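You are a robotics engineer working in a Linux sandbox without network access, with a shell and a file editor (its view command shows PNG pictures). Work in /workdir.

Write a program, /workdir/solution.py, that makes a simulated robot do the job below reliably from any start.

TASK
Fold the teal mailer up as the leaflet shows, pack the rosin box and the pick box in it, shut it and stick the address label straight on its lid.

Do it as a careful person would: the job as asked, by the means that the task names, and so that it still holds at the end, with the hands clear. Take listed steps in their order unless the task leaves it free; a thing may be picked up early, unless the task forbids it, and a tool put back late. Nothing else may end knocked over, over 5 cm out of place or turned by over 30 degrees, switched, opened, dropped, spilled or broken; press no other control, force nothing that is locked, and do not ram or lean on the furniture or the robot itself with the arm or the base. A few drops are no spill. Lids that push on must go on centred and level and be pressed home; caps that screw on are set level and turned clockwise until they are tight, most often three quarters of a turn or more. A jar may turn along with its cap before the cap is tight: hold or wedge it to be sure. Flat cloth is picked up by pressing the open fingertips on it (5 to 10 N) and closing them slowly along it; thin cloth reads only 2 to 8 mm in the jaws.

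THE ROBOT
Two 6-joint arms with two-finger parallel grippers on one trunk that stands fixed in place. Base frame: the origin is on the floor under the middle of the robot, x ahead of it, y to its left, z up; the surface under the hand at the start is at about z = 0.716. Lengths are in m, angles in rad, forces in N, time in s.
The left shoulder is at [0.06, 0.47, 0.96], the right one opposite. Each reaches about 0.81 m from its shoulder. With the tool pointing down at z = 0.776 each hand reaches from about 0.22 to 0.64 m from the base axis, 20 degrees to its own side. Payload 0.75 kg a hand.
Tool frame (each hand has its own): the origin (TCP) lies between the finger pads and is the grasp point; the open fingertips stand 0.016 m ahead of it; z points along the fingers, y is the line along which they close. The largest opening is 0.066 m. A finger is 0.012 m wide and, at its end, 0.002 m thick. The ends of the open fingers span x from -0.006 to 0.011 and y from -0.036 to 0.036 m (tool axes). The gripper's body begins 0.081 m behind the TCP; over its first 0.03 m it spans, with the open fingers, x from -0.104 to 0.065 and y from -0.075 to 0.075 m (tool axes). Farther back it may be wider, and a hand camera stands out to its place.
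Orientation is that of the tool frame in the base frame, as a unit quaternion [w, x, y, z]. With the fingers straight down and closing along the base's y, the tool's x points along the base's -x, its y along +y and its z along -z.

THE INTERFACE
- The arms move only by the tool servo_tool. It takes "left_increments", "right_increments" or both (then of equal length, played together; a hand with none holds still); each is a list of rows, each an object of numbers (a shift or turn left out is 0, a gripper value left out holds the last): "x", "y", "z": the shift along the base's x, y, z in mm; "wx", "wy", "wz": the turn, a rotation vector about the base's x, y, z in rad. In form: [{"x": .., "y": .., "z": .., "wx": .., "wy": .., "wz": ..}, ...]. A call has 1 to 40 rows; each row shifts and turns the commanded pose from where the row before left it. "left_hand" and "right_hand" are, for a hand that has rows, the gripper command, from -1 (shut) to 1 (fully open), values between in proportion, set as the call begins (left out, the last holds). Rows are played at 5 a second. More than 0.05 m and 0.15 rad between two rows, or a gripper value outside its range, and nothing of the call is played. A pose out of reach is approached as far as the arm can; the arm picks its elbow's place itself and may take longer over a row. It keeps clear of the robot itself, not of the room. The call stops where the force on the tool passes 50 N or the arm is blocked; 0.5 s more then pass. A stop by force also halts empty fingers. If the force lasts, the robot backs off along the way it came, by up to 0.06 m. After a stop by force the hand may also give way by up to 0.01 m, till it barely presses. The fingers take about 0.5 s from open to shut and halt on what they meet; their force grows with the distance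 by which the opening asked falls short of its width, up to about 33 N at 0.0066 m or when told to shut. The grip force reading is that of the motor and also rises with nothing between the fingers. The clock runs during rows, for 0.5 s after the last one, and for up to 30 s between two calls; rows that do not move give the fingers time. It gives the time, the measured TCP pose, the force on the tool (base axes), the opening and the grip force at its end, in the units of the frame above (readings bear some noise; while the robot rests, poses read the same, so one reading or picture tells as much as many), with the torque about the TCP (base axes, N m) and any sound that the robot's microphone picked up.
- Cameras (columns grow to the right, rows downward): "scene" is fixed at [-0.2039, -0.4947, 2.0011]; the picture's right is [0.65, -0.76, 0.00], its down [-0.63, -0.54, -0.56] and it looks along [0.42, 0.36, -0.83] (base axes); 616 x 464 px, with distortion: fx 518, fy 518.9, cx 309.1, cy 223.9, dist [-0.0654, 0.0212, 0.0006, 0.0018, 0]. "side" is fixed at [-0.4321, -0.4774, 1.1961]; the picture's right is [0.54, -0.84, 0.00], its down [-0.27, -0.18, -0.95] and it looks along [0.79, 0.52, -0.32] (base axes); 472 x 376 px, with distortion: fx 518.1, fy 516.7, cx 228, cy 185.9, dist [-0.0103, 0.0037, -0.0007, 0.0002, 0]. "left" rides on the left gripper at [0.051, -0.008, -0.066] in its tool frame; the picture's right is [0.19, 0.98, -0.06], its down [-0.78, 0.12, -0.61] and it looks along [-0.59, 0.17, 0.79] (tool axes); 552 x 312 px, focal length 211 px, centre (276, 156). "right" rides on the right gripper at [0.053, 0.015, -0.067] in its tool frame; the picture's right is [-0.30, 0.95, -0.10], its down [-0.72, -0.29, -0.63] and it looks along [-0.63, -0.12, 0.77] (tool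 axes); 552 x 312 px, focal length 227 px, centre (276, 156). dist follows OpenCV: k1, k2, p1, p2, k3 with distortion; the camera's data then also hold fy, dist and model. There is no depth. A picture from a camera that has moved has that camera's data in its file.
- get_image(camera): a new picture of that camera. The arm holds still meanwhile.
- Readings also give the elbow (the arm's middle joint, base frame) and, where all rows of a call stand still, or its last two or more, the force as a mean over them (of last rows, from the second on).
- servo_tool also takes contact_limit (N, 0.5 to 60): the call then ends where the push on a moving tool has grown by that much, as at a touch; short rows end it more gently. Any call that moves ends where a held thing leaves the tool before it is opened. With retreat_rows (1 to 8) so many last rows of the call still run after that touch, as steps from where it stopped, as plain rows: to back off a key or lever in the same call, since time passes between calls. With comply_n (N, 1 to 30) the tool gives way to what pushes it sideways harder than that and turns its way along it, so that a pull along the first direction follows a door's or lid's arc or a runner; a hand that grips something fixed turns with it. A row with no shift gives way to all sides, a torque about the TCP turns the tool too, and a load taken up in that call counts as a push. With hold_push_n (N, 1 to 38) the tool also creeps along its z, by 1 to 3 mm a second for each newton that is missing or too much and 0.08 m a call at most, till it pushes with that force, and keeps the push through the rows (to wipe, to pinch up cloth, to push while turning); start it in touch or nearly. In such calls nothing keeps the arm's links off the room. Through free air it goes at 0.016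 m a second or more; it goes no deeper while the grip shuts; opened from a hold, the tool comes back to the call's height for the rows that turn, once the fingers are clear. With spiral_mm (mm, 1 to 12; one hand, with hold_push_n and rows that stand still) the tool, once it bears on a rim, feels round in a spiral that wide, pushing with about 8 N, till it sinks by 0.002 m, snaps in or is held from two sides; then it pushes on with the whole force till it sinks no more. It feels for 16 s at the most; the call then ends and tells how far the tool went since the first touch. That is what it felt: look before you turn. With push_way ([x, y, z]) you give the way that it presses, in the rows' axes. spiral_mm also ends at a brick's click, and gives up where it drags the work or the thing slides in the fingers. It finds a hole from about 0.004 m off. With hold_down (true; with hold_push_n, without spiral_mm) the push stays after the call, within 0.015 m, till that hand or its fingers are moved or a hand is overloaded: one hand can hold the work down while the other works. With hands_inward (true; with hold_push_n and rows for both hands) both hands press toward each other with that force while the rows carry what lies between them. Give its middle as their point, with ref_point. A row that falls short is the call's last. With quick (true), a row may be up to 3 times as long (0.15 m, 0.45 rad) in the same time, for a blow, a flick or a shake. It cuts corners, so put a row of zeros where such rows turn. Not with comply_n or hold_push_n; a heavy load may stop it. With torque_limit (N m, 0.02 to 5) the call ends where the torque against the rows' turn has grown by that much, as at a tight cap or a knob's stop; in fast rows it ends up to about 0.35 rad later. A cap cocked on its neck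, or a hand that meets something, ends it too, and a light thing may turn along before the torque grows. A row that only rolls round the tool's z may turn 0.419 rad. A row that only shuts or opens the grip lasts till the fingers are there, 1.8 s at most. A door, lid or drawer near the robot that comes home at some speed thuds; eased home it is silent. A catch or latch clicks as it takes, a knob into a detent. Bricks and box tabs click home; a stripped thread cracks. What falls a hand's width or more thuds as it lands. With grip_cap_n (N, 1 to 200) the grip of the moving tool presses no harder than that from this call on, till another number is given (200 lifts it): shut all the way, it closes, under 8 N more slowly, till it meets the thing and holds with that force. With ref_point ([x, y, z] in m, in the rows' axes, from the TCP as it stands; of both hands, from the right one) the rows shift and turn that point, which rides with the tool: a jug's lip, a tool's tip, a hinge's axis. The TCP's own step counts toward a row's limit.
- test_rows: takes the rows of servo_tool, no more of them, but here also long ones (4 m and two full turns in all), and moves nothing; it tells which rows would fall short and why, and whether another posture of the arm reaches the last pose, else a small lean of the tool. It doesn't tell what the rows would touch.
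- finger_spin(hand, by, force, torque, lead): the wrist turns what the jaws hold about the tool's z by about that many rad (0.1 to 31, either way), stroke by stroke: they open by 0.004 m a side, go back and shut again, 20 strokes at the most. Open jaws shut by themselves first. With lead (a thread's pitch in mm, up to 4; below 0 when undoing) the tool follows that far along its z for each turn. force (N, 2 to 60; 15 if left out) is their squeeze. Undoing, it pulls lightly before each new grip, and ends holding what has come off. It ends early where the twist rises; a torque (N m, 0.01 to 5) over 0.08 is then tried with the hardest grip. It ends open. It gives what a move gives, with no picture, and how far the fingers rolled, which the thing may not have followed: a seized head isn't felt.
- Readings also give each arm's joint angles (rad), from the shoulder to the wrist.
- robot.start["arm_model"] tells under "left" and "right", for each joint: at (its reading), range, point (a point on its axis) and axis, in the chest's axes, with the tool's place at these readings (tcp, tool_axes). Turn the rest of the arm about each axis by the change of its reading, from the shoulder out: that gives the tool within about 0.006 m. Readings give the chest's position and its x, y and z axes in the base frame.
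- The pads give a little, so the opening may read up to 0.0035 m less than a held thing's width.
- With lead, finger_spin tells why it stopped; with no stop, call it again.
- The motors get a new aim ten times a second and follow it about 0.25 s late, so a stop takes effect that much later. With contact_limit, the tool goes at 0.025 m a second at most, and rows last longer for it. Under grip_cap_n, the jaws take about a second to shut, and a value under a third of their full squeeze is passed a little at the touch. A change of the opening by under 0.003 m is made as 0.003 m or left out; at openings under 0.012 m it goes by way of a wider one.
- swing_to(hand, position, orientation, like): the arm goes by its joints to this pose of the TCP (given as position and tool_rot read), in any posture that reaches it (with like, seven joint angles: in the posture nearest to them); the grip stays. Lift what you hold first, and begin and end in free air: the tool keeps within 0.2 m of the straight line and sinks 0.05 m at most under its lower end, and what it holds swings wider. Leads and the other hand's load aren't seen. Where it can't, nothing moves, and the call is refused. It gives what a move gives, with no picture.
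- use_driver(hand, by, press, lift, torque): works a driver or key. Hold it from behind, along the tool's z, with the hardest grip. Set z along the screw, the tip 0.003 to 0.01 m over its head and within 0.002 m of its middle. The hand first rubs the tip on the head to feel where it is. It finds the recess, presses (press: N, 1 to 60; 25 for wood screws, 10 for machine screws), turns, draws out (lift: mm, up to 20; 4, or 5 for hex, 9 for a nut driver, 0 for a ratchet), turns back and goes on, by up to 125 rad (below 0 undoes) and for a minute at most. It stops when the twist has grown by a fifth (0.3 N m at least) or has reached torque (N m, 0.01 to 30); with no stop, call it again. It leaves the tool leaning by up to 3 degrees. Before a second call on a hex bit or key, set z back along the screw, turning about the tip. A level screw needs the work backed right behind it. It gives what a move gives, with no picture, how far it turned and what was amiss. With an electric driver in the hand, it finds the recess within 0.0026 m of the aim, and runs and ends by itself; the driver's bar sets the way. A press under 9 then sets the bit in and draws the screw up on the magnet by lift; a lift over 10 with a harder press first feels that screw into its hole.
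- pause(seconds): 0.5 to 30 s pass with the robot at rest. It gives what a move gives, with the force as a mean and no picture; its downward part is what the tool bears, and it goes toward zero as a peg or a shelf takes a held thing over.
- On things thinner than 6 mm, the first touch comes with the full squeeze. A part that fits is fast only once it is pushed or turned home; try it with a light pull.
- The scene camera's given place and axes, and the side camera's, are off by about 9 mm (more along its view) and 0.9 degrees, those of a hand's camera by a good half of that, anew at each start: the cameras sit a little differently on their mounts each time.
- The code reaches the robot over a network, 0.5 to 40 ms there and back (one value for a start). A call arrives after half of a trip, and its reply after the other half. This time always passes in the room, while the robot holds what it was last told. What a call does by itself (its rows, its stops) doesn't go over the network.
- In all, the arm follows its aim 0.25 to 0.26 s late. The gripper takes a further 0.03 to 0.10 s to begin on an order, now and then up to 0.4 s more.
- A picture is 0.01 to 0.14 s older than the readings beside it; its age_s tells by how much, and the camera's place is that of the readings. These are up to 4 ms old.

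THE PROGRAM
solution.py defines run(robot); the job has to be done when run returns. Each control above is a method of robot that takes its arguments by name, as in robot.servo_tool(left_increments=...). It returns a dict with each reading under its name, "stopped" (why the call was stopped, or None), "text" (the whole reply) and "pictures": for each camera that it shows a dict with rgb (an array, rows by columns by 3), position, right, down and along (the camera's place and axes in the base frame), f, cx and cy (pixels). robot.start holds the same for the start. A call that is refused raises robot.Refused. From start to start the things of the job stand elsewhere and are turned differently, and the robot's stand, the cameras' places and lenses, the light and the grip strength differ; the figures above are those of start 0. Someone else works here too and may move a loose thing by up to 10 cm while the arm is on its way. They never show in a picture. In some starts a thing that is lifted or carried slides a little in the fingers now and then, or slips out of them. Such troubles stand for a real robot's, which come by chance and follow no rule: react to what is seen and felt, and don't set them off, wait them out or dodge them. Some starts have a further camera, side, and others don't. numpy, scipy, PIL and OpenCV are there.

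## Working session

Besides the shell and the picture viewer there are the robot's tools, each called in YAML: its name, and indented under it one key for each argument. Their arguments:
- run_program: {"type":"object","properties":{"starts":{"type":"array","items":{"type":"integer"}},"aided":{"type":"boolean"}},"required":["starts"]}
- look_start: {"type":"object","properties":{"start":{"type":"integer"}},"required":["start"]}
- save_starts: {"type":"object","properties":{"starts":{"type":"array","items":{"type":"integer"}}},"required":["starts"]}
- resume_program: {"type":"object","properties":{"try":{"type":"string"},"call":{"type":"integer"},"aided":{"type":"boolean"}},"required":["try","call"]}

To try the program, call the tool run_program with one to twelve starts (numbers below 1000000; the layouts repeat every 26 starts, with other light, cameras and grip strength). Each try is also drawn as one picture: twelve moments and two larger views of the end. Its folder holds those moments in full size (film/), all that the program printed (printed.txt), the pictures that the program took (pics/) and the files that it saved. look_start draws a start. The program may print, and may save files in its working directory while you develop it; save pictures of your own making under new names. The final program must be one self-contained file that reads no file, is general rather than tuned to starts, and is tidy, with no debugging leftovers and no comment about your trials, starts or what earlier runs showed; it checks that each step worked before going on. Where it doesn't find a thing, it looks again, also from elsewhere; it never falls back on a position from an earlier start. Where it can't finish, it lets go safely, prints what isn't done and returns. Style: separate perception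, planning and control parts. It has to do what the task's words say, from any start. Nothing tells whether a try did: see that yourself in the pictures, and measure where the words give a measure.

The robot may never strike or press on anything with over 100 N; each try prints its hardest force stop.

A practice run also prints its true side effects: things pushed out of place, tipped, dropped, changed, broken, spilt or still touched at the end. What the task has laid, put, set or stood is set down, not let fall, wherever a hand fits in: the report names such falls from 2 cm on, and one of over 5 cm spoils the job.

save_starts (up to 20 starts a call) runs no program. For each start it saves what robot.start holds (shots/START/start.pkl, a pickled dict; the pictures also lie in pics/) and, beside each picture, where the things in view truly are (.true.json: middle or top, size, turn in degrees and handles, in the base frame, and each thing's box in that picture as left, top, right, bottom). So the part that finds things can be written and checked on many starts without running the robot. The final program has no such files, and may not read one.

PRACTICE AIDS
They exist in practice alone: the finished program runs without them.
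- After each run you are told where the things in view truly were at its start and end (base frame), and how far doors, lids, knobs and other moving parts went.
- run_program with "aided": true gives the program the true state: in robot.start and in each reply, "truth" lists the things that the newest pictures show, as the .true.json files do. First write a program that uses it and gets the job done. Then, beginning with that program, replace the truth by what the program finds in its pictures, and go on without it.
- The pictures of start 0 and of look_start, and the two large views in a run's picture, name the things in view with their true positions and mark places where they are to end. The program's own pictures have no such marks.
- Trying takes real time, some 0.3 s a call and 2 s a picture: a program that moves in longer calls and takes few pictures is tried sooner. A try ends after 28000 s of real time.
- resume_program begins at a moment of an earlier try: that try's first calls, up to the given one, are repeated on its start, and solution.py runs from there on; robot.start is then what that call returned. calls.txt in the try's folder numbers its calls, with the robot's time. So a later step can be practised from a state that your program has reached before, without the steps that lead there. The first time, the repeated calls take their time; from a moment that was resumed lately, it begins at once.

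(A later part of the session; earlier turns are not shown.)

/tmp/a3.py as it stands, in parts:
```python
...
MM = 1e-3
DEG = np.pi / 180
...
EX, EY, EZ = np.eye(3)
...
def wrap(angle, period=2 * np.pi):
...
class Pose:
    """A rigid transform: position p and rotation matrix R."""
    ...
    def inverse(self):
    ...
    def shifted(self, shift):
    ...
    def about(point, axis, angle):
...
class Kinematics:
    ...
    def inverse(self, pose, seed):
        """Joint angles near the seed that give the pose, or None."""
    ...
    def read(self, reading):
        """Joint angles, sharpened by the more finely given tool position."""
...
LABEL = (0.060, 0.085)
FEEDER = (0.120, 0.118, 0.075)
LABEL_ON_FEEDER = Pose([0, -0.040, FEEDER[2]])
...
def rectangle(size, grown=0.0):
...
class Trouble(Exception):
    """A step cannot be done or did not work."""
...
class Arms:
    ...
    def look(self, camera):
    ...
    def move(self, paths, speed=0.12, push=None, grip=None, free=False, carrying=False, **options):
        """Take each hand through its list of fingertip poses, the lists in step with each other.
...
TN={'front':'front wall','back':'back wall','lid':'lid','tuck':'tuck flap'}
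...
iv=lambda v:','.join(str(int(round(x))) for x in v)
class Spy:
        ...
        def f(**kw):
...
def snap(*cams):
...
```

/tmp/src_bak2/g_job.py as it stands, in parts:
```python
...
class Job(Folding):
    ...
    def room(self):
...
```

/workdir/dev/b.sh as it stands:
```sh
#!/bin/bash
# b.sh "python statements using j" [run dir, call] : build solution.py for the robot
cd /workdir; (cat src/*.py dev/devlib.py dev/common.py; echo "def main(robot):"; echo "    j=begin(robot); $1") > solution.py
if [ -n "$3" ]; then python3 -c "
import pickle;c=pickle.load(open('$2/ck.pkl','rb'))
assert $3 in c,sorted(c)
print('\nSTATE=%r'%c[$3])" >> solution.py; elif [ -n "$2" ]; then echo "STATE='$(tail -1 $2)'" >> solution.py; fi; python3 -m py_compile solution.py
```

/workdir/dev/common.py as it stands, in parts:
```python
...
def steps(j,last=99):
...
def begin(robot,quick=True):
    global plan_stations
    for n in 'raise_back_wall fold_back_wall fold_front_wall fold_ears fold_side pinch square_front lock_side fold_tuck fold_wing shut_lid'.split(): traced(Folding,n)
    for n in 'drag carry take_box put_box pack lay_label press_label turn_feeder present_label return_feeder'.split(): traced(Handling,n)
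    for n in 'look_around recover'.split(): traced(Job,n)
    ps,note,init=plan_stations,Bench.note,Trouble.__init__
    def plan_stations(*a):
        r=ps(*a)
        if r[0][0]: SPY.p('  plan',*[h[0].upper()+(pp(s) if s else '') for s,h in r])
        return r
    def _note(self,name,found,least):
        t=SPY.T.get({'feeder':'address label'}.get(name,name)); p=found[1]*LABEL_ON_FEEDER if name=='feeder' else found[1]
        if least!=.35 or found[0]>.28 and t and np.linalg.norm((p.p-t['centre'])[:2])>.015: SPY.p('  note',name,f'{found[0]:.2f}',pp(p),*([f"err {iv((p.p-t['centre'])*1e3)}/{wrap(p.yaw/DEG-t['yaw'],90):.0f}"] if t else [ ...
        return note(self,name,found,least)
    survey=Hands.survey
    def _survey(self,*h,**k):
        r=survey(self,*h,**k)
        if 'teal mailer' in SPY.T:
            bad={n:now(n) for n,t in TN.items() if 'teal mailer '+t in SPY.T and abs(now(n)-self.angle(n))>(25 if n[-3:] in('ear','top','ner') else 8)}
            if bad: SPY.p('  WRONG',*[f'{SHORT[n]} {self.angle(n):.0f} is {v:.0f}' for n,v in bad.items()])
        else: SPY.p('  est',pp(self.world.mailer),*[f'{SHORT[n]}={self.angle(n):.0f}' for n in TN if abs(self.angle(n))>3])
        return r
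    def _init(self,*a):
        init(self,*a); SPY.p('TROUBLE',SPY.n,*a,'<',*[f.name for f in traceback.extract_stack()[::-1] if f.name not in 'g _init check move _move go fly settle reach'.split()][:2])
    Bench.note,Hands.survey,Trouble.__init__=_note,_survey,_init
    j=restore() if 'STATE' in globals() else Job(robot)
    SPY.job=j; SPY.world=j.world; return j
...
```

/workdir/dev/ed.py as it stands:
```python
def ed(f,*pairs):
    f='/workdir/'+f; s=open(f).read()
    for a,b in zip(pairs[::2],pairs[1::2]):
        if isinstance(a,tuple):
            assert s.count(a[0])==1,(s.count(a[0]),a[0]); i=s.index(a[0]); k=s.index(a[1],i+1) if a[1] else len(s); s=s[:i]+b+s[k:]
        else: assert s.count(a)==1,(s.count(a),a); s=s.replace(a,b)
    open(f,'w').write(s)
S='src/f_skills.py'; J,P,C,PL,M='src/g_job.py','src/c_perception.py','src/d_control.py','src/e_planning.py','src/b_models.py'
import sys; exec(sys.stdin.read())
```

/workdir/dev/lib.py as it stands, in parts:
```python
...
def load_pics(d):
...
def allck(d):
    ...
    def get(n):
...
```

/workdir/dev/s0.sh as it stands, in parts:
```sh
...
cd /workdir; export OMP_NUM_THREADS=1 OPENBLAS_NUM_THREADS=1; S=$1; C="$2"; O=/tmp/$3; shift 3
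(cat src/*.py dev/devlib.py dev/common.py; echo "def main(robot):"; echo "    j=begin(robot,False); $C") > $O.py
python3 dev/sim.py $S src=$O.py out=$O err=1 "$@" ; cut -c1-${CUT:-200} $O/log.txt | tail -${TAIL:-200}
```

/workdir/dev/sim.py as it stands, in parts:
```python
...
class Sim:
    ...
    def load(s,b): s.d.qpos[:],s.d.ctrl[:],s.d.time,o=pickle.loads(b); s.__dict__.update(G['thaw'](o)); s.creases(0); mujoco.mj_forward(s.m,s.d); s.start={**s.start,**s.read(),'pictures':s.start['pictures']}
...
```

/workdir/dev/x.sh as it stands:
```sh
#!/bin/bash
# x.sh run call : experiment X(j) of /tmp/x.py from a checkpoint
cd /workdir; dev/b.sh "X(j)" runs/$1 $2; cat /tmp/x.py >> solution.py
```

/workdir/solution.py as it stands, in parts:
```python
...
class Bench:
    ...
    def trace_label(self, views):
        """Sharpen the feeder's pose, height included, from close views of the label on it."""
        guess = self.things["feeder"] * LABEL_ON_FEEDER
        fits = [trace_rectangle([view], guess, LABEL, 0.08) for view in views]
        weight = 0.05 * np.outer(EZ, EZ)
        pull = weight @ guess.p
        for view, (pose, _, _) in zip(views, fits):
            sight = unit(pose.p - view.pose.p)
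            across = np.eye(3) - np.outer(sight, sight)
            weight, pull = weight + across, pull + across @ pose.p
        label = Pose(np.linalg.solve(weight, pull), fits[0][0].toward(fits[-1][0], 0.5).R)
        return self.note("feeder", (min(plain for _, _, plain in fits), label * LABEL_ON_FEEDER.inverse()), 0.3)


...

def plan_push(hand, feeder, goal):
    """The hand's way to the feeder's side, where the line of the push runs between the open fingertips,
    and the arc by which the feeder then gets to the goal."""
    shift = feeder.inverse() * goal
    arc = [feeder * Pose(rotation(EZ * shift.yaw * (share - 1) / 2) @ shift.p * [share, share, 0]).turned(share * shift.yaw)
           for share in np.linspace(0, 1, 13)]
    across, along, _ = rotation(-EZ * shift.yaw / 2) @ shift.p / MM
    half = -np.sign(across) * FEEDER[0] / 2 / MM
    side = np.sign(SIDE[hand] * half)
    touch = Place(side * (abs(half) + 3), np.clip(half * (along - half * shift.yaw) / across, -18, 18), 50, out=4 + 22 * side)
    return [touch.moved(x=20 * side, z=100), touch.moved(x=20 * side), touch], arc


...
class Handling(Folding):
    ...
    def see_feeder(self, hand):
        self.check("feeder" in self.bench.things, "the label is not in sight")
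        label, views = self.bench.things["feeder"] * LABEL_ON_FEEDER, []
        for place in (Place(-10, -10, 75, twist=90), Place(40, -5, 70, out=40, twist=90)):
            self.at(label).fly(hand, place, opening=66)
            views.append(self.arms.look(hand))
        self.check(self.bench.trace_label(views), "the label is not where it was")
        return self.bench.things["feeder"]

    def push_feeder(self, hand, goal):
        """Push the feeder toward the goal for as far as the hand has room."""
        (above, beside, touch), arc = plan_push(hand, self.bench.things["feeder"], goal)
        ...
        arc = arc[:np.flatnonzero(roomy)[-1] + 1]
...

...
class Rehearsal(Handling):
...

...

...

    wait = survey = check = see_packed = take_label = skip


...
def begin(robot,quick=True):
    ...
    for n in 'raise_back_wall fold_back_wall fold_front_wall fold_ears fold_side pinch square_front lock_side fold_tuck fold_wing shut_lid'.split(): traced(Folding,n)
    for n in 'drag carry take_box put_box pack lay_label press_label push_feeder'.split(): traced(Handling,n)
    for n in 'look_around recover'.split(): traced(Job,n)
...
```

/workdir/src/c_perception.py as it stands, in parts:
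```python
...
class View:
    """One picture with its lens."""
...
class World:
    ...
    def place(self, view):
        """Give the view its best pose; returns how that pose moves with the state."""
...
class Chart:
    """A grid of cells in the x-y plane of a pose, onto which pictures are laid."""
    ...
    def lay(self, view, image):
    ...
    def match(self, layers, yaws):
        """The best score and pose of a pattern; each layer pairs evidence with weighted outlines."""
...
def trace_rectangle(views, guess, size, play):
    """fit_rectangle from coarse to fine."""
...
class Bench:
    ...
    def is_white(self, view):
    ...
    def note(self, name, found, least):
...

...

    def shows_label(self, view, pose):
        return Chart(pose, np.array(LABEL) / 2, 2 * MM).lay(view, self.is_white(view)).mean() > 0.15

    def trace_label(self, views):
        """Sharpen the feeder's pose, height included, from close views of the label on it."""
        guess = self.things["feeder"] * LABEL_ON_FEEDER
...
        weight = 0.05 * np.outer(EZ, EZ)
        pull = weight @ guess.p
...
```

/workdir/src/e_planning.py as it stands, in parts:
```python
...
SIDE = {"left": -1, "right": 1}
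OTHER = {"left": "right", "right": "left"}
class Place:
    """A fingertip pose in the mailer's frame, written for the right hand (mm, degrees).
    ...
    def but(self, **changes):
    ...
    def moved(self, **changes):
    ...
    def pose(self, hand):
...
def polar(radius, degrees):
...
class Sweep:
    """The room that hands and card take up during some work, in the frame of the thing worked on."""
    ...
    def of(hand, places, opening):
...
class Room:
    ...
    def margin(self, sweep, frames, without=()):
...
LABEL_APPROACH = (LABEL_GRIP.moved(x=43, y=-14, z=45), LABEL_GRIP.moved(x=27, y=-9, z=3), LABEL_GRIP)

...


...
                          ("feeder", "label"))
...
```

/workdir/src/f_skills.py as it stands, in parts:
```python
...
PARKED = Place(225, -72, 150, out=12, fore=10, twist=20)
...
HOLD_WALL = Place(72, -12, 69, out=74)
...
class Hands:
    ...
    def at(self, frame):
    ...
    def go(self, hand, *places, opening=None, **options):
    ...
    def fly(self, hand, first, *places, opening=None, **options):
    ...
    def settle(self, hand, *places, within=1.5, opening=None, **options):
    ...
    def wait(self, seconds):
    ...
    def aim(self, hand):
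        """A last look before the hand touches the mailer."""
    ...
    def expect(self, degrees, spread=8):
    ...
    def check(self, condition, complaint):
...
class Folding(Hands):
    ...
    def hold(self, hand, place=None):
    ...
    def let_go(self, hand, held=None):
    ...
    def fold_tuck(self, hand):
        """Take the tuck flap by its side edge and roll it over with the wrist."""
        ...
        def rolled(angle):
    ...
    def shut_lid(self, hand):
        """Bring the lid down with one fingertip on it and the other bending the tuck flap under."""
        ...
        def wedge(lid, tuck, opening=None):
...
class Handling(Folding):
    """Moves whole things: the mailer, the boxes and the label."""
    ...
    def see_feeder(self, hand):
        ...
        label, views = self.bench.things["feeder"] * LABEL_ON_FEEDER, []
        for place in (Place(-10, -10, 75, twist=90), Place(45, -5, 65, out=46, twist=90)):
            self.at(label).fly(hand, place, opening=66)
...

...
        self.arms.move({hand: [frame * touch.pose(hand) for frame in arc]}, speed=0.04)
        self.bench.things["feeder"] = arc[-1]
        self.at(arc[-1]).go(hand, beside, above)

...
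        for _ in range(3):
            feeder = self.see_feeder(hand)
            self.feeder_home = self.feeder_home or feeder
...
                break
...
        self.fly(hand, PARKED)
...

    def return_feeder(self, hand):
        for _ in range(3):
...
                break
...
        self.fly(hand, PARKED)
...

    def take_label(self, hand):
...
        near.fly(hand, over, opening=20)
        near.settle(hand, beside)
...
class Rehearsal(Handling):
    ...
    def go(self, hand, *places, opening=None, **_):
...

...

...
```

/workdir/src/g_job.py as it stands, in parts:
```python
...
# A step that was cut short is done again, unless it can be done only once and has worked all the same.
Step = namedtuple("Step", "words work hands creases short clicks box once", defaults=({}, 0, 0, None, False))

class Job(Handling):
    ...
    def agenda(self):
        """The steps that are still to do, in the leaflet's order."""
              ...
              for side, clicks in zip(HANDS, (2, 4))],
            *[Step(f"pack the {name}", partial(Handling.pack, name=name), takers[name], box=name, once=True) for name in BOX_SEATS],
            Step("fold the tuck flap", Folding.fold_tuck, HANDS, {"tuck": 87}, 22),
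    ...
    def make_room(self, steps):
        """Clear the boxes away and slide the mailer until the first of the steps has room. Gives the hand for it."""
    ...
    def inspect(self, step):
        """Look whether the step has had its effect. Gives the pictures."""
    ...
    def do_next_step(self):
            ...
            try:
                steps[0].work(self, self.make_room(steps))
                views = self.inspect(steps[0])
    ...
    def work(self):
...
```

```bash
cd /workdir && python3 dev/ed.py <<'E'
ed(PL,('def plan_push(',None),'''def turned_feeder(feeder, angle):
    """Where the feeder gets to if it is turned by a push on the rear end of its side."""
    return feeder * Pose.about(-62 * MM * EY, EZ, angle)


def plan_feeder_turn(room, feeder, hand):
    """The least angle by which to turn the feeder, so that the hand gets at the label."""
    angles = SIDE[hand] * np.array([0, *range(10, 100, 5)]) * DEG
    margins = room.margin(Sweep.of(hand, LABEL_APPROACH, 20), [turned_feeder(feeder, angle) * LABEL_ON_FEEDER for angle in angles],
                          ("feeder", "label"))
    return angles[np.minimum(margins + 12 * MM * (angles == 0), 28 * MM).argmax()]
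''')
ed(S,('    def push_feeder(','        near.fly(hand, over, opening=20)'),'''    def turn_feeder(self, hand, angle):
        side = np.sign(SIDE[hand] * angle)
        touch = Place(63 * side, 33, 48, out=4 + 22 * side)
        beside, above = touch.moved(x=20 * side), touch.moved(x=20 * side, z=100)
        arc = [turned_feeder(self.bench.things["feeder"], part) for part in np.linspace(0, angle, 9)]
        self.at(arc[0]).fly(hand, above, opening=36)
        self.at(arc[0]).settle(hand, beside, within=3)
        self.arms.move({hand: [frame * touch.pose(hand) for frame in arc]}, speed=0.04)
        self.bench.things["feeder"] = arc[-1]
        self.at(arc[-1]).go(hand, beside, above)

    def present_label(self, hand):
        """If the feeder stands too close to the robot, turn it until the hand gets at the label."""
        for _ in range(3):
            feeder = self.see_feeder(hand)
            self.feeder_home = self.feeder_home or feeder
            angle = plan_feeder_turn(self.room, feeder, hand)
            if not angle:
                break
            self.turn_feeder(hand, angle)
        self.fly(hand, PARKED)
        self.check(not angle, "the label is too close to the robot")

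    def return_feeder(self, hand):
        for _ in range(3):
            angle = wrap(self.feeder_home.yaw - self.bench.things["feeder"].yaw)
            if abs(angle) < 12 * DEG:
                break
            self.turn_feeder(hand, angle)
            self.at(self.bench.things["feeder"]).fly(hand, Place(0, -10, 170, twist=90), opening=66)
            self.bench.trace_feeder(self.arms.look(hand))
        self.fly(hand, PARKED)
        self.check(abs(angle) < 12 * DEG, "the feeder is still turned")

    def take_label(self, hand):
        """Take the label's overhanging corner from the side and peel the label off its feeder."""
        near, (over, beside, grip) = self.at(self.see_feeder(hand) * LABEL_ON_FEEDER), LABEL_APPROACH
''',
'wait = survey = check = see_packed = take_label = skip','wait = survey = check = see_packed = take_label = present_label = return_feeder = skip',
'Place(40, -5, 70, out=40, twist=90)','Place(45, -5, 65, out=46, twist=90)')
ed(P,'''        fits = [trace_rectangle([view], guess, LABEL, 0.08) for view in views]
''','''        chart = Chart(Pose(guess.p), (0.16, 0.16), 2 * MM)
        white = np.mean([chart.lay(view, self.is_white(view)) for view in views], axis=0)
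        score, found = chart.match([(white, [(rectangle(LABEL, 0.015), -0.7), (rectangle(LABEL), 1)])],
                                   guess.yaw + np.arange(-45, 46, 3) * DEG)
        fits = [trace_rectangle([view], found if score > 0.4 else guess, LABEL, 0.08) for view in views]
''','''    def shows_label(self''','''    def trace_feeder(self, view):
        top, _, plain = trace_rectangle([view], self.things["feeder"].shifted(FEEDER[2] * EZ), FEEDER, 0.08)
        return self.note("feeder", (plain, top.shifted(-FEEDER[2] * EZ)), 0.15)

    def shows_label(self''')
ed('dev/common.py',"push_feeder'","turn_feeder present_label return_feeder'")
E
grep -n "Step(" src/g_job.py | head -3; cat > /tmp/t.py <<'E'
exec(open('/workdir/dev/lib.py').read())
m=Chart.match
def mm(s,*a):
    r=m(s,*a); print(f'{r[0]:.2f}',end=' '); return r
Chart.match=mm
for d in sorted(glob.glob('runs/067*')):
    P=load_pics(d); get,ns=allck(d); P=[p for p in P if p['n']>55]
    for a,b in zip(P[::2],P[1::2]):
        r=get(b['n']) or get(b['n']-1)
        if b['n']-a['n']!=2 or not r or 'feeder' not in r[1].bench.things: continue
        T,j=r; V=[]
        for p in (a,b): v=View(p['camera'],p['data']); p['world'].place(v); V.append(v)
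        j.bench.note=lambda n,f,l:print(d,b['n'],f'{f[0]:.2f}',iv(((f[1]*LABEL_ON_FEEDER).p-b['truth']['address label']['centre'])*1e3),round(f[1].yaw/DEG-b['truth']['address label']['yaw']))
        j.bench.trace_label(V)
E
python3 /tmp/t.py
```

```text
31:            Step("raise the back wall", Folding.raise_back_wall, HANDS, {"back": 41}, 16, once=True),
32:            Step("fold the back wall", Folding.fold_back_wall, HANDS, {"back": 90}, 11),
33:            Step("fold the front wall", Folding.fold_front_wall, HANDS, {"front": 89}, 11),
0.93 runs/067_start2 59 0.91 3,1,-2 1
0.69 runs/067_start2 66 0.12 30,10,1 1
0.93 runs/067_start20 61 0.92 3,1,0 -1
0.80 runs/067_start23 61 0.79 4,1,1 1
0.53 runs/067_start23 68 0.14 44,12,0 -1
0.41 runs/067_start23 75 0.10 45,-2,-3 70
0.94 runs/067_start3 59 0.93 -5,0,-3 0
0.75 runs/067_start3 66 0.12 18,4,-1 -1
```

```bash
cd /workdir && python3 dev/pics.py runs/067_start2 4 0.7 0 57 59 64 66
```

```text
(no output)
```

View /workdir/v/a.png

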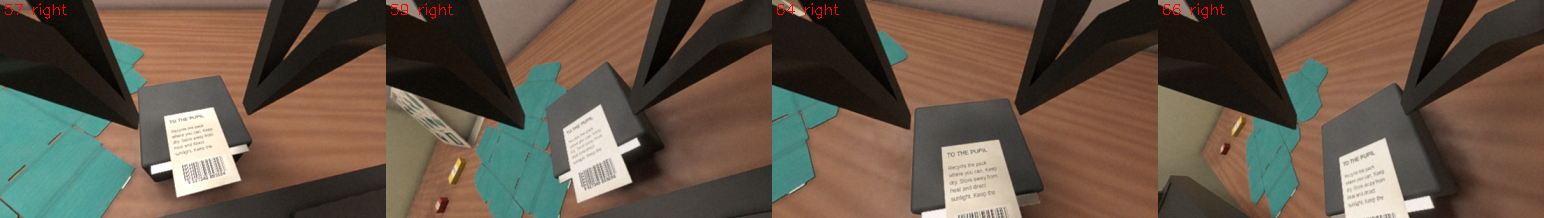

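```bash
cd /workdir && python3 dev/ed.py <<'E'
ed(P,'''        fits = [trace_rectangle([view], found if score > 0.4 else guess, LABEL, 0.08) for view in views]
''','''        if not self.note("feeder", (score, found * LABEL_ON_FEEDER.inverse()), 0.4):
            found = guess
        fits = [trace_rectangle([view], found, LABEL, 0.08) for view in views]
''','label * LABEL_ON_FEEDER.inverse()), 0.3)','label * LABEL_ON_FEEDER.inverse()), 0.55)')
ed(S,('''        label, views = self.bench.things["feeder"] * LABEL_ON_FEEDER, []''','    def turn_feeder'),'''        for _ in range(2):
            label, views = self.bench.things["feeder"] * LABEL_ON_FEEDER, []
            for place in (Place(-10, -10, 75, fore=-8, twist=90), Place(45, -5, 65, out=46, fore=-10, twist=90)):
                self.at(label).fly(hand, place, opening=66)
                views.append(self.arms.look(hand))
            if self.bench.trace_label(views):
                return self.bench.things["feeder"]
        raise Trouble("the label is not where it was")

''')
ed(J,'''            Step("lay the label''','''            Step("get at the label", Handling.present_label, [labeller]),
            Step("lay the label''','"leave the feeder where it stood"','"leave the feeder as it stood"')
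E
cat > /tmp/x.py <<'E'

def X(j):
    j.fold_tuck('left'); j.inspect(j.agenda()[0]); j.done+=1
    steps(j,j.done+2)
    h='left'; j.shut_lid(h)
    for y,F,o in ((-45,22,54),(-45,32,54),(0,25,54)):
        p=Place(0,y,64.5,twist=-90,fore=8)
        j.fly(h,p.moved(z=60),opening=o); j.go(h,p.but(press=5),p.but(press=F),speed=.04); snap('right'); j.wait(5); j.go(h,p,p.moved(z=40),speed=.03); snap('right')
    j.go(h,p.but(press=5),p.but(press=15),speed=.04)
    for _ in range(3): j.wait(30)
    j.go(h,p,p.moved(z=40),speed=.03); snap('right')
E
dev/x.sh 063_start13 416
```

```text
(no output)
```

resume_program:
  try: "063_start13"
  call: 416
  aided: true

```text
start 13: the program ran to its end; ended at 919 s after 21 calls; force stops 0; side effects: none; picture: runs/068_start13/film.png
truly, at the start (base frame, m): teal mailer middle [0.331, 0.014, 0.727], turned -101.0 degrees; rosin box middle [0.228, 0.272, 0.736], turned -67.0 degrees; teal mailer inside top [0.335, 0.013, 0.729], turned -101.0 degrees; pick box middle [0.398, 0.339, 0.735], turned 32.0 degrees; address label middle [0.462, -0.254, 0.801], turned -101.0 degrees; teal mailer right outer wall middle [0.308, -0.109, 0.727], turned to -0.0 degrees (shut 90.0, open 0.0); teal mailer right wall top middle [0.301, -0.143, 0.727], turned to 0.0 degrees (shut 90.0, open 0.0); teal mailer right back ear middle [0.393, -0.113, 0.727], turned to 0.0 degrees (shut 90.0, open 0.0); teal mailer right inner wall middle [0.295, -0.177, 0.727], turned to 0.0 degrees (shut 90.0, open 0.0); teal mailer right front ear middle [0.227, -0.082, 0.727], turned to -0.0 degrees (shut 90.0, open 0.0); teal mailer back wall middle [0.415, -0.002, 0.727], turned to -0.0 degrees (shut 90.0, open 0.0); teal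 mailer right lid wing middle [0.478, -0.12, 0.727], turned to 0.0 degrees (shut 90.0, open 0.0); teal mailer front wall middle [0.247, 0.03, 0.727], turned to 0.0 degrees (shut 90.0, open 0.0); teal mailer lid middle [0.497, -0.017, 0.727], turned to -0.0 degrees (shut 90.0, open 0.0); label feeder middle [0.502, -0.262, 0.763], turned -101.0 degrees; teal mailer left inner wall middle [0.366, 0.205, 0.727], turned to 0.0 degrees (shut 90.0, open 0.0)
truly, at the end (base frame, m): teal mailer middle [0.385, 0.038, 0.727], turned -94.0 degrees; rosin box middle [0.386, 0.073, 0.739], turned 85.0 degrees; teal mailer inside top [0.389, 0.038, 0.729], turned -94.0 degrees; pick box middle [0.381, 0.018, 0.738], turned -94.0 degrees; address label middle [0.462, -0.254, 0.801], turned -101.0 degrees; teal mailer right lid wing middle [0.431, -0.07, 0.843], turned to -1.2 degrees (shut 90.0, open 0.0); teal mailer right wall top middle [0.379, -0.052, 0.79], turned to 95.0 degrees (shut 90.0, open 0.0); teal mailer left wall top middle [0.391, 0.128, 0.79], turned to 93.7 degrees (shut 90.0, open 0.0); teal mailer left lid wing middle [0.449, 0.139, 0.843], turned to -12.1 degrees (shut 90.0, open 0.0); teal mailer right outer wall middle [0.379, -0.055, 0.759], turned to 89.6 degrees (shut 90.0, open 0.0); teal mailer right inner wall middle [0.38, -0.048, 0.759], turned to 85.3 degrees (shut 90.0, open 0.0); teal mailer left outer wall middle [0.391, 0.132, 0.759], turned to 89.6 degrees (shut 90.0, open 0.0); teal mailer left inner wall middle [0.391, 0.125, 0.759], turned to 85.7 degrees (shut 90.0, open 0.0); teal mailer tuck flap middle [0.408, 0.037, 0.897], turned to 83.2 degrees (shut 90.0, open 0.0); label feeder middle [0.502, -0.262, 0.763], turned -101.0 degrees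; teal mailer lid middle [0.437, 0.035, 0.843], turned to 0.6 degrees (shut 90.0, open 0.0)
truly, parts that move: teal mailer right outer wall turns from 90 (shut) to 0 (open) degrees: -0 at the start, -0.1 to 90.4 on the way, 89.6 at the end; teal mailer right wall top turns from 90 (shut) to 0 (open) degrees: 0 at the start, -0.1 to 98.5 on the way, 95 at the end; teal mailer right back ear turns from 90 (shut) to 0 (open) degrees: 0 at the start, -34.3 to 164.5 on the way, 90 at the end; teal mailer right inner wall turns from 90 (shut) to 0 (open) degrees: 0 at the start, -0.1 to 119 on the way, 85.3 at the end; teal mailer right front ear turns from 90 (shut) to 0 (open) degrees: -0 at the start, -23.4 to 165.6 on the way, 90 at the end; teal mailer back wall turns from 90 (shut) to 0 (open) degrees: -0 at the start, -0 to 149.6 on the way, 90.8 at the end; teal mailer right lid wing turns from 90 (shut) to 0 (open) degrees: 0 at the start, -1.5 to 1 on the way, -1.2 at the end; teal mailer front wall turns from 90 (shut) to 0 (open) degrees: 0 at the start, 0 to 146.6 on the way, 89.4 at the end
```

```bash
cd /workdir && cat > dev/c.py <<'E'
import re,sys,os
d=sys.argv[2] if len(sys.argv)>2 else 'runs/'+sorted(os.listdir('/workdir/runs'))[-1]
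for l in open(f'{d}/log.txt'):
    if l.startswith(('#','TROU','EXC','>')): print('\n'+l.strip()[:100],end=': '); continue
    m=re.match(r'(\d+) ',l)
    if not m: continue
    new=re.findall(rf'\b((?:{sys.argv[1]})=?-?\d[-\d,/t]*)',l)
    if new or 'heard' in l or 'stopped' in l: print(m[1],*(['snap'] if 'snap' in l else []),*new,*re.findall(r'heard.*|stopped.{0,60}',l),end='; ')
print()
E
python3 dev/c.py 'front|back|lid|tuck|LW|RW|F' | tail -1
```

```text
EXC AttributeError("'NoneType' object has no attribute 'things'") X>steps>do_next_step>make_room>reh: 
```

```bash
cd /workdir && python3 - <<'E'
import re
s=open('src/g_job.py').read()
s=s.replace('partial(Handling.pack, name=name)','Handling.pack')
s=re.sub(r'(Step\(f?"[^"]*", )(?:Folding|Handling)\.(\w+)',r'\1"\2"',s)
s=s.replace('"words work hands','"words skill hands').replace('steps[0].work(self, self.make_room(steps))','self.perform(steps[0], self.make_room(steps))')
open('src/g_job.py','w').write(s)
E
python3 dev/ed.py <<'E'
ed(S,'step.work(self, hand)','self.perform(step, hand)','''    def drag(self, goal''','''    def perform(self, step, hand):
        getattr(self, step.skill)(hand, *[step.box] if step.box else [])

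    def drag(self, goal''')
E
grep -n "partial" src/*.py; for r in 063_start2 063_start3 063_start6 063_start7 063_start19 063_start13 058_start20; do echo $r $(for k in LT LI RT RI; do grep -o "$k=[0-9]*" runs/$r/log.txt | tail -1; done); done; dev/x.sh 063_start13 416
```

```text
src/a_geometry.py:10:from functools import cached_property, partial
063_start2 LT=93 LI=86 RT=94 RI=86
063_start3 LT=92 LI=87 RT=92 RI=86
063_start6 LT=93 LI=86 RT=93 RI=86
063_start7 LT=93 LI=86 RT=93 RI=86
063_start19 LT=93 LI=86 RT=94 RI=86
063_start13 LT=93 LI=86 RT=93 RI=86
058_start20 LT=92 LI=87 RT=93 RI=86
```

resume_program:
  try: "063_start13"
  call: 416
  aided: true

```text
start 13: the program ran to its end; ended at 1170 s after 100 calls; force stops 0; side effects: none; picture: runs/069_start13/film.png
truly, at the start (base frame, m): teal mailer middle [0.331, 0.014, 0.727], turned -101.0 degrees; rosin box middle [0.228, 0.272, 0.736], turned -67.0 degrees; teal mailer inside top [0.335, 0.013, 0.729], turned -101.0 degrees; pick box middle [0.398, 0.339, 0.735], turned 32.0 degrees; address label middle [0.462, -0.254, 0.801], turned -101.0 degrees; teal mailer right outer wall middle [0.308, -0.109, 0.727], turned to -0.0 degrees (shut 90.0, open 0.0); teal mailer right wall top middle [0.301, -0.143, 0.727], turned to 0.0 degrees (shut 90.0, open 0.0); teal mailer right back ear middle [0.393, -0.113, 0.727], turned to 0.0 degrees (shut 90.0, open 0.0); teal mailer right inner wall middle [0.295, -0.177, 0.727], turned to 0.0 degrees (shut 90.0, open 0.0); teal mailer right front ear middle [0.227, -0.082, 0.727], turned to -0.0 degrees (shut 90.0, open 0.0); teal mailer back wall middle [0.415, -0.002, 0.727], turned to -0.0 degrees (shut 90.0, open 0.0); teal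 mailer right lid wing middle [0.478, -0.12, 0.727], turned to 0.0 degrees (shut 90.0, open 0.0); teal mailer front wall middle [0.247, 0.03, 0.727], turned to 0.0 degrees (shut 90.0, open 0.0); teal mailer lid middle [0.497, -0.017, 0.727], turned to -0.0 degrees (shut 90.0, open 0.0); label feeder middle [0.502, -0.262, 0.763], turned -101.0 degrees; teal mailer left inner wall middle [0.366, 0.205, 0.727], turned to 0.0 degrees (shut 90.0, open 0.0)
truly, at the end (base frame, m): teal mailer middle [0.387, 0.04, 0.727], turned -93.0 degrees; rosin box middle [0.389, 0.075, 0.739], turned 86.0 degrees; pick box middle [0.383, 0.018, 0.738], turned -94.0 degrees; address label middle [0.462, -0.254, 0.801], turned -101.0 degrees; teal mailer lid middle [0.388, 0.039, 0.8], turned to 77.7 degrees (shut 90.0, open 0.0); teal mailer tuck flap middle [0.337, 0.042, 0.782], turned to 99.6 degrees (shut 90.0, open 0.0); teal mailer front wall middle [0.333, 0.043, 0.758], turned to 89.3 degrees (shut 90.0, open 0.0); teal mailer back wall middle [0.44, 0.036, 0.759], turned to 91.1 degrees (shut 90.0, open 0.0); teal mailer left wall top middle [0.392, 0.13, 0.79], turned to 93.2 degrees (shut 90.0, open 0.0); teal mailer left lid wing middle [0.388, 0.121, 0.778], turned to 92.6 degrees (shut 90.0, open 0.0); teal mailer right lid wing middle [0.379, -0.041, 0.778], turned to 93.8 degrees (shut 90.0, open 0.0); teal mailer right wall top middle [0.382, -0.051, 0.79], turned to 93.1 degrees (shut 90.0, open 0.0); teal mailer left inner wall middle [0.392, 0.126, 0.759], turned to 86.2 degrees (shut 90.0, open 0.0); teal mailer right inner wall middle [0.382, -0.047, 0.759], turned to 86.2 degrees (shut 90.0, open 0.0); teal mailer left outer wall middle [0.392, 0.133, 0.759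], turned to 89.6 degrees (shut 90.0, open 0.0); teal mailer right outer wall middle [0.382, -0.054, 0.759], turned to 89.6 degrees (shut 90.0, open 0.0)
truly, parts that move: teal mailer right outer wall turns from 90 (shut) to 0 (open) degrees: -0 at the start, -0 to 90.4 on the way, 89.6 at the end; teal mailer right wall top turns from 90 (shut) to 0 (open) degrees: 0 at the start, 0 to 95.1 on the way, 93.1 at the end; teal mailer right back ear turns from 90 (shut) to 0 (open) degrees: 0 at the start, 0 to 0 on the way, 0 at the end; teal mailer right inner wall turns from 90 (shut) to 0 (open) degrees: 0 at the start, 0 to 99.1 on the way, 86.2 at the end; teal mailer right front ear turns from 90 (shut) to 0 (open) degrees: -0 at the start, -0 to -0 on the way, -0 at the end; teal mailer back wall turns from 90 (shut) to 0 (open) degrees: -0 at the start, -0 to 91.2 on the way, 91.1 at the end; teal mailer right lid wing turns from 90 (shut) to 0 (open) degrees: 0 at the start, -1.3 to 168.9 on the way, 93.8 at the end; teal mailer front wall turns from 90 (shut) to 0 (open) degrees: 0 at the start, 0 to 89.5 on the way, 89.3 at the end
```

```bash
cd /workdir && python3 dev/c.py 'front|back|lid|tuck|LW|RW|F' | tail -1
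```

```text
# 479 shut_lid left: 482 back=91 lid=37 tuck=110; 483 lid=39 tuck=126; 484 lid=40 tuck=137; 485 lid=65 tuck=136; 486 lid=67 tuck=123; 487 front=89 lid=73 tuck=102; 488 lid=91 tuck=88; 489 F4,5,19; 491 lid=76 tuck=100; 494 F3,5,25 lid=91 tuck=88; 495 snap front=89 back=91 lid=91 tuck=88 LW=93 RW=94; 497 lid=77 tuck=100; 498 snap front=89 back=91 lid=77 tuck=100 LW=93 RW=94; 500 F8,8,34 lid=91 tuck=88; 501 snap front=89 back=91 lid=91 tuck=88 LW=93 RW=94; 503 lid=77 tuck=100; 504 snap front=89 back=91 lid=77 tuck=100 LW=93 RW=94; 506 F2,5,29 lid=91 tuck=89; 507 snap front=89 back=91 lid=91 tuck=89 LW=93 RW=94; 509 lid=78 tuck=100; 510 snap front=89 back=91 lid=78 tuck=100 LW=93 RW=94; 511 F4,4,22 lid=92 tuck=89; 515 lid=78 tuck=100; 516 snap front=89 back=91 lid=78 tuck=100 LW=93 RW=94; 
```

```bash
cd /workdir && sed -i 's/import cached_property, partial/import cached_property/' src/a_geometry.py && cat > /tmp/t.py <<'E'
exec(open('/workdir/dev/lib.py').read())
for r in '063_start2 063_start3 063_start6 063_start7 063_start19 063_start13 058_start20 069_start13'.split():
    get,ns=allck('runs/'+r); n0=int(re.search(r'# (\d+) shut_lid',open(f'runs/{r}/log.txt').read())[1])
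    o=[]
    for n in [n0]+[k for k in ns if n0+10<=k<=n0+12][:1]+[[k for k in ns if k>=n0+18][0],ns[-1]]:
        T=pickle.loads(zlib.decompress(base64.b64decode(pickle.load(open(f'runs/{r}/ck.pkl','rb'))[n])))[1]
        o.append(' '.join(f"{T['teal mailer '+TN[k]]['now']:.1f}" for k in ('front','back','lid','tuck')))
    print(r,*o,sep=' | ')
E
python3 /tmp/t.py; python3 dev/mont.py v/a.png 2 1.4 runs/069_start13/s495_right.jpg runs/069_start13/s498_right.jpg
```

```text
063_start2 | 90.5 90.4 -0.8 82.5 | 89.2 91.2 91.3 88.3 | 89.2 91.2 91.2 88.4 | 89.2 91.2 91.2 88.4
063_start3 | 89.4 89.8 -0.7 82.4 | 89.4 91.2 69.1 116.6 | 89.2 91.2 91.3 88.3 | 89.1 90.4 77.6 99.3
063_start6 | 89.5 90.5 -0.9 83.2 | 89.5 91.2 81.3 97.3 | 89.2 91.2 91.3 88.5 | 89.4 91.1 91.4 88.2
063_start7 | 90.0 90.4 -1.0 82.7 | 89.2 91.2 91.3 88.3 | 89.2 91.2 91.3 88.3 | 89.3 91.1 91.4 88.2
063_start19 | 89.5 90.4 -0.5 82.3 | 89.2 91.2 91.3 88.3 | 89.2 91.2 91.1 88.5 | 89.2 91.2 91.1 88.5
063_start13 | 89.5 90.1 -1.0 82.9 | 89.2 91.2 91.3 90.1 | 89.3 91.1 76.1 100.6 | 89.3 91.0 77.4 99.9
058_start20 | 89.5 89.8 -0.8 86.4 | 89.5 91.2 66.2 122.6 | 89.2 91.2 91.3 88.3 | 89.3 91.1 91.4 88.2
069_start13 | 89.5 90.3 -0.8 83.4 | 89.2 91.2 91.3 88.3 | 89.3 91.1 77.4 99.8 | 89.3 91.1 77.7 99.6
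```

View /workdir/v/a.png

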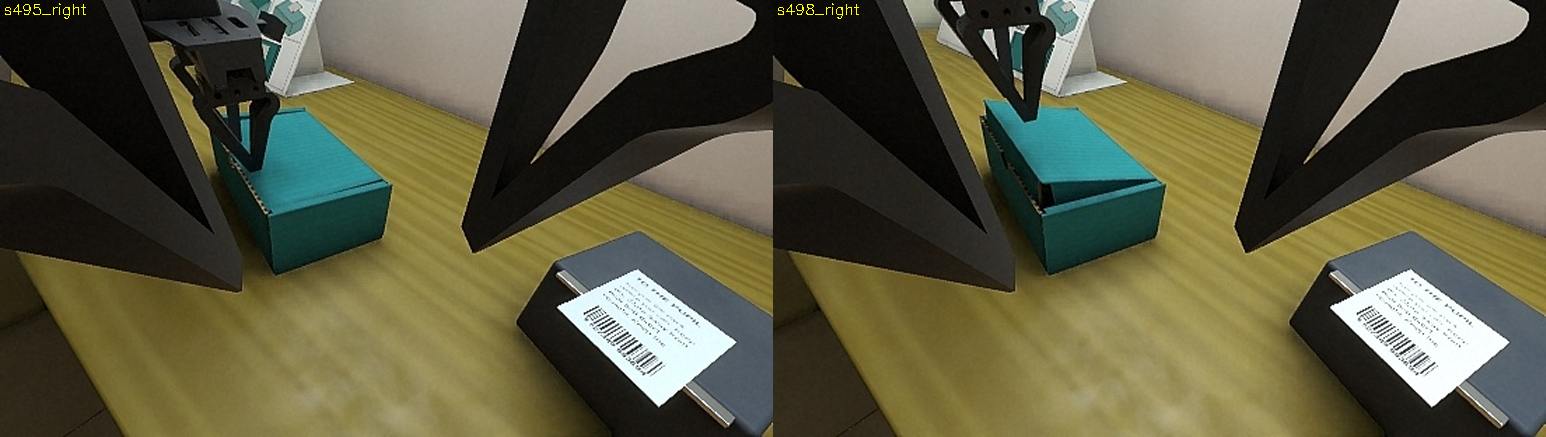

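```bash
cd /workdir
python3 dev/ed.py <<'E'
ed(S,'''np.linspace(first + 10, 150, 15)], opening=0)
        self.wait(8)
        self.go(hand, *map(rolled, np.linspace(140, 90, 6)))
        self.go(hand, rolled(90), rolled(90), rolled(90).but(x=100), rolled(90).moved(x=110, y=-30), opening=36)
''','''np.linspace(first + 10, 112, 11)], opening=0)
        self.go(hand, *map(rolled, np.linspace(102, 56, 6)))
        self.go(hand, rolled(56), rolled(56), rolled(56).but(x=100), rolled(56).moved(x=110, y=-30), opening=36)
''','''np.linspace((lid, tuck), (low, 100), 8)], speed=0.04)
            self.go(hand, wedge(max(low, 47), 112).but(press=4), opening=42)
            self.go(hand, wedge(max(low, 50), 125).but(press=4), opening=36)
            self.go(hand, *[wedge(max(low, angle), 125).but(press=4) for angle in (56, 62, 68, 73)], speed=0.04)
''','''np.linspace((lid, tuck), (low, 100), 8)], speed=0.04)
            for angle in (50, 56, 62, 68, 73):
                self.go(hand, wedge(max(low, angle), 112).but(press=4), opening=44, speed=0.04)
''')
ed(J,'{"tuck": 87}, 22','{"tuck": 53}, 18')
E
cat > /tmp/x.py <<'E'

def X(j):
    j.fold_tuck('left'); j.inspect(j.agenda()[0]); j.done+=1
    steps(j,j.done+2)
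    h='left'; j.shut_lid(h); snap('right'); j.wait(30); snap('right')
E
dev/x.sh 063_start13 416
```

```text
(no output)
```

resume_program:
  try: "063_start13"
  call: 416
  aided: true

```text
start 13: the program ran to its end; ended at 1055 s after 81 calls; force stops 0; side effects: none; picture: runs/070_start13/film.png
truly, at the start (base frame, m): teal mailer middle [0.331, 0.014, 0.727], turned -101.0 degrees; rosin box middle [0.228, 0.272, 0.736], turned -67.0 degrees; teal mailer inside top [0.335, 0.013, 0.729], turned -101.0 degrees; pick box middle [0.398, 0.339, 0.735], turned 32.0 degrees; address label middle [0.462, -0.254, 0.801], turned -101.0 degrees; teal mailer right outer wall middle [0.308, -0.109, 0.727], turned to -0.0 degrees (shut 90.0, open 0.0); teal mailer right wall top middle [0.301, -0.143, 0.727], turned to 0.0 degrees (shut 90.0, open 0.0); teal mailer right back ear middle [0.393, -0.113, 0.727], turned to 0.0 degrees (shut 90.0, open 0.0); teal mailer right inner wall middle [0.295, -0.177, 0.727], turned to 0.0 degrees (shut 90.0, open 0.0); teal mailer right front ear middle [0.227, -0.082, 0.727], turned to -0.0 degrees (shut 90.0, open 0.0); teal mailer back wall middle [0.415, -0.002, 0.727], turned to -0.0 degrees (shut 90.0, open 0.0); teal mailer right lid wing middle [0.478, -0.12, 0.727], turned to 0.0 degrees (shut 90.0, open 0.0); teal mailer front wall middle [0.247, 0.03, 0.727], turned to 0.0 degrees (shut 90.0, open 0.0); teal mailer lid middle [0.497, -0.017, 0.727], turned to -0.0 degrees (shut 90.0, open 0.0); label feeder middle [0.502, -0.262, 0.763], turned -101.0 degrees; teal mailer left inner wall middle [0.366, 0.205, 0.727], turned to 0.0 degrees (shut 90.0, open 0.0)
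truly, at the end (base frame, m): teal mailer middle [0.391, 0.04, 0.727], turned -91.0 degrees; rosin box middle [0.387, 0.077, 0.739], turned 88.0 degrees; teal mailer inside top [0.395, 0.04, 0.729], turned -91.0 degrees; pick box middle [0.385, 0.02, 0.738], turned -90.0 degrees; address label middle [0.462, -0.254, 0.801], turned -101.0 degrees; teal mailer left lid wing middle [0.389, 0.122, 0.802], turned to 91.4 degrees (shut 90.0, open 0.0); teal mailer right lid wing middle [0.386, -0.04, 0.802], turned to 92.6 degrees (shut 90.0, open 0.0); teal mailer left wall top middle [0.393, 0.131, 0.79], turned to 93.2 degrees (shut 90.0, open 0.0); teal mailer right wall top middle [0.389, -0.05, 0.79], turned to 93.2 degrees (shut 90.0, open 0.0); teal mailer left outer wall middle [0.393, 0.134, 0.759], turned to 89.6 degrees (shut 90.0, open 0.0); teal mailer right outer wall middle [0.389, -0.053, 0.759], turned to 89.6 degrees (shut 90.0, open 0.0); teal mailer left inner wall middle [0.393, 0.127, 0.759], turned to 86.2 degrees (shut 90.0, open 0.0); teal mailer right inner wall middle [0.39, -0.046, 0.759], turned to 86.1 degrees (shut 90.0, open 0.0); teal mailer tuck flap middle [0.331, 0.041, 0.845], turned to 47.3 degrees (shut 90.0, open 0.0); label feeder middle [0.502, -0.262, 0.763], turned -101.0 degrees; teal mailer lid middle [0.401, 0.04, 0.82], turned to 53.6 degrees (shut 90.0, open 0.0)
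truly, parts that move: teal mailer right outer wall turns from 90 (shut) to 0 (open) degrees: -0 at the start, -0 to 90.4 on the way, 89.6 at the end; teal mailer right wall top turns from 90 (shut) to 0 (open) degrees: 0 at the start, 0 to 94.8 on the way, 93.2 at the end; teal mailer right back ear turns from 90 (shut) to 0 (open) degrees: 0 at the start, 0 to 0 on the way, 0 at the end; teal mailer right inner wall turns from 90 (shut) to 0 (open) degrees: 0 at the start, 0 to 99.1 on the way, 86.1 at the end; teal mailer right front ear turns from 90 (shut) to 0 (open) degrees: -0 at the start, -0 to -0 on the way, -0 at the end; teal mailer back wall turns from 90 (shut) to 0 (open) degrees: -0 at the start, -0 to 91.2 on the way, 91.1 at the end; teal mailer right lid wing turns from 90 (shut) to 0 (open) degrees: 0 at the start, 0 to 166.7 on the way, 92.6 at the end; teal mailer front wall turns from 90 (shut) to 0 (open) degrees: 0 at the start, 0 to 91.2 on the way, 90.8 at the end
```

```bash
cd /workdir && python3 dev/c.py 'front|back|lid|tuck|LW|RW|M'
```

```text
# 416 fold_tuck left: 417 front=89 back=89 RW=1 M376,40,727/-91; 419 M377,40,727/-91; 427 lid=4 tuck=118 LW=-15 M378,40,728/-91; 428 back=90 tuck=56 LW=-1 M378,40,727/-91; 
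# 436 fold_wing right: 439 M379,40,727/-91; 445 lid=2 RW=6; 446 back=91 lid=5 RW=20; 447 lid=-4 RW=133; 448 front=90 RW=167; 450 back=90 lid=-1 RW=93; 452 M380,40,727/-91; 
# 457 fold_wing left: 458 RW=94 M381,41,727/-91; 459 RW=93; 460 M382,41,727/-92; 466 lid=1 LW=4; 467 back=91 lid=5 LW=20; 468 lid=-4 LW=130; 469 LW=165; 471 back=90 lid=-1 LW=92; 473 M383,41,727/-91; 
# 478 shut_lid left: 482 back=91 lid=44 tuck=94 M386,40,727/-92; 483 lid=55 tuck=90 LW=91 M392,40,727/-92; 484 lid=62 tuck=85 M393,40,727/-92; 485 lid=68 tuck=80 M394,41,727/-92; 486 lid=74 tuck=75 M395,42,727/-92; 487 lid=78 tuck=72 M398,42,727/-93; 488 lid=79 tuck=60 M397,41,727/-93; 489 lid=80 M397,42,727/-93; 490 front=91 lid=87 tuck=44 M396,41,727/-92; 491 tuck=37; 493 lid=54 tuck=47 M391,40,727/-91; 495 snap front=91 back=91 lid=54 tuck=47 LW=91 RW=93 M391,40,727/-91; 497 snap front=91 back=91 lid=54 tuck=47 LW=91 RW=93 M391,40,727/-91; 
```

```bash
cd /workdir && python3 dev/ed.py <<'E'
ed(S,('    def shut_lid(self, hand):','''        self.expect({"tuck": 90, "left wing": 92'''),'''    def shut_lid(self, hand):
        """Bring the lid down with one fingertip on it and the other bending the tuck flap under."""
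        def touching(lid, tuck):
            crease = np.array([54.0, 0]) + polar(63, self.angle("back")) + polar(104.7, 90 + lid)
            return (crease - polar(42, 90 + lid) + polar(1.5, lid),
                    crease + polar(37, 90 + lid + tuck) + polar(1.5, lid + tuck))

        def wedge(lid, tuck, opening):
            on_lid, on_tuck = touching(lid, tuck)
            lean = np.arctan2(*(on_lid - on_tuck)[::-1]) / DEG
            down, back = polar(np.interp(tuck, (55, 95), (1, 5)), lid) + polar(np.interp(lid, (0, 35), (0, 2.5)), lid - 90)
            return Place(0, *on_tuck, out=np.interp(lid, (0, 45), (28, 10)), fore=max(lean, -12), aside=-opening / 2,
                         press=down, forward=-back)

        def pressing(lid, fore, opening, press=4):
            return Place(0, *touching(lid, 0)[0], out=10, fore=fore, aside=opening / 2, press=press)

        lid, tuck = self.angle("back") + self.angle("lid") - 90, self.angle("tuck")
        self.hold(OTHER[hand], HOLD_RIM)
        self.aim(hand)
        if lid < 63:
            low = max(40, lid)
            self.fly(hand, wedge(lid, tuck, 54).moved(x=120, y=-40, z=40), opening=54)
            self.settle(hand, wedge(lid, tuck, 54).moved(z=35), wedge(lid, tuck, 54).moved(z=8))
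            self.go(hand, *[wedge(*angles, 54) for angles in np.linspace((lid, tuck), (low, 100), 8)], speed=0.04)
            self.go(hand, wedge(max(low, 48), 115, 46), opening=46)
            for angle in (55, 62, 69):
                self.go(hand, wedge(max(low, angle), 115, 46), speed=0.04)
            self.go(hand, pressing(71, 16, 54), opening=54)
        else:
            self.fly(hand, pressing(lid, -2, 54, 0).moved(z=40), opening=54)
        self.go(hand, pressing(75, -2, 60), opening=60)
        self.go(hand, *[pressing(angle, -2, 60) for angle in (80, 85, 90)], pressing(90, -2, 60, 16), speed=0.04)
        self.wait(5)
        self.go(hand, pressing(90, -2, 60, 0), pressing(85, -2, 60, 0), speed=0.02)
        self.go(hand, pressing(90, -2, 60, 0).moved(z=70))
        self.let_go(hand, HOLD_RIM)
''','''HOLD_WALL = Place(72, -12, 69, out=74)
''','''HOLD_WALL = Place(72, -12, 69, out=74)
HOLD_RIM = Place(86, -4, 69, out=60)
''','opening=50 if place is HOLD_WALL else 60','opening=50 if place is HOLD_WALL else 60')
E
dev/x.sh 063_start13 416
```

```text
(no output)
```

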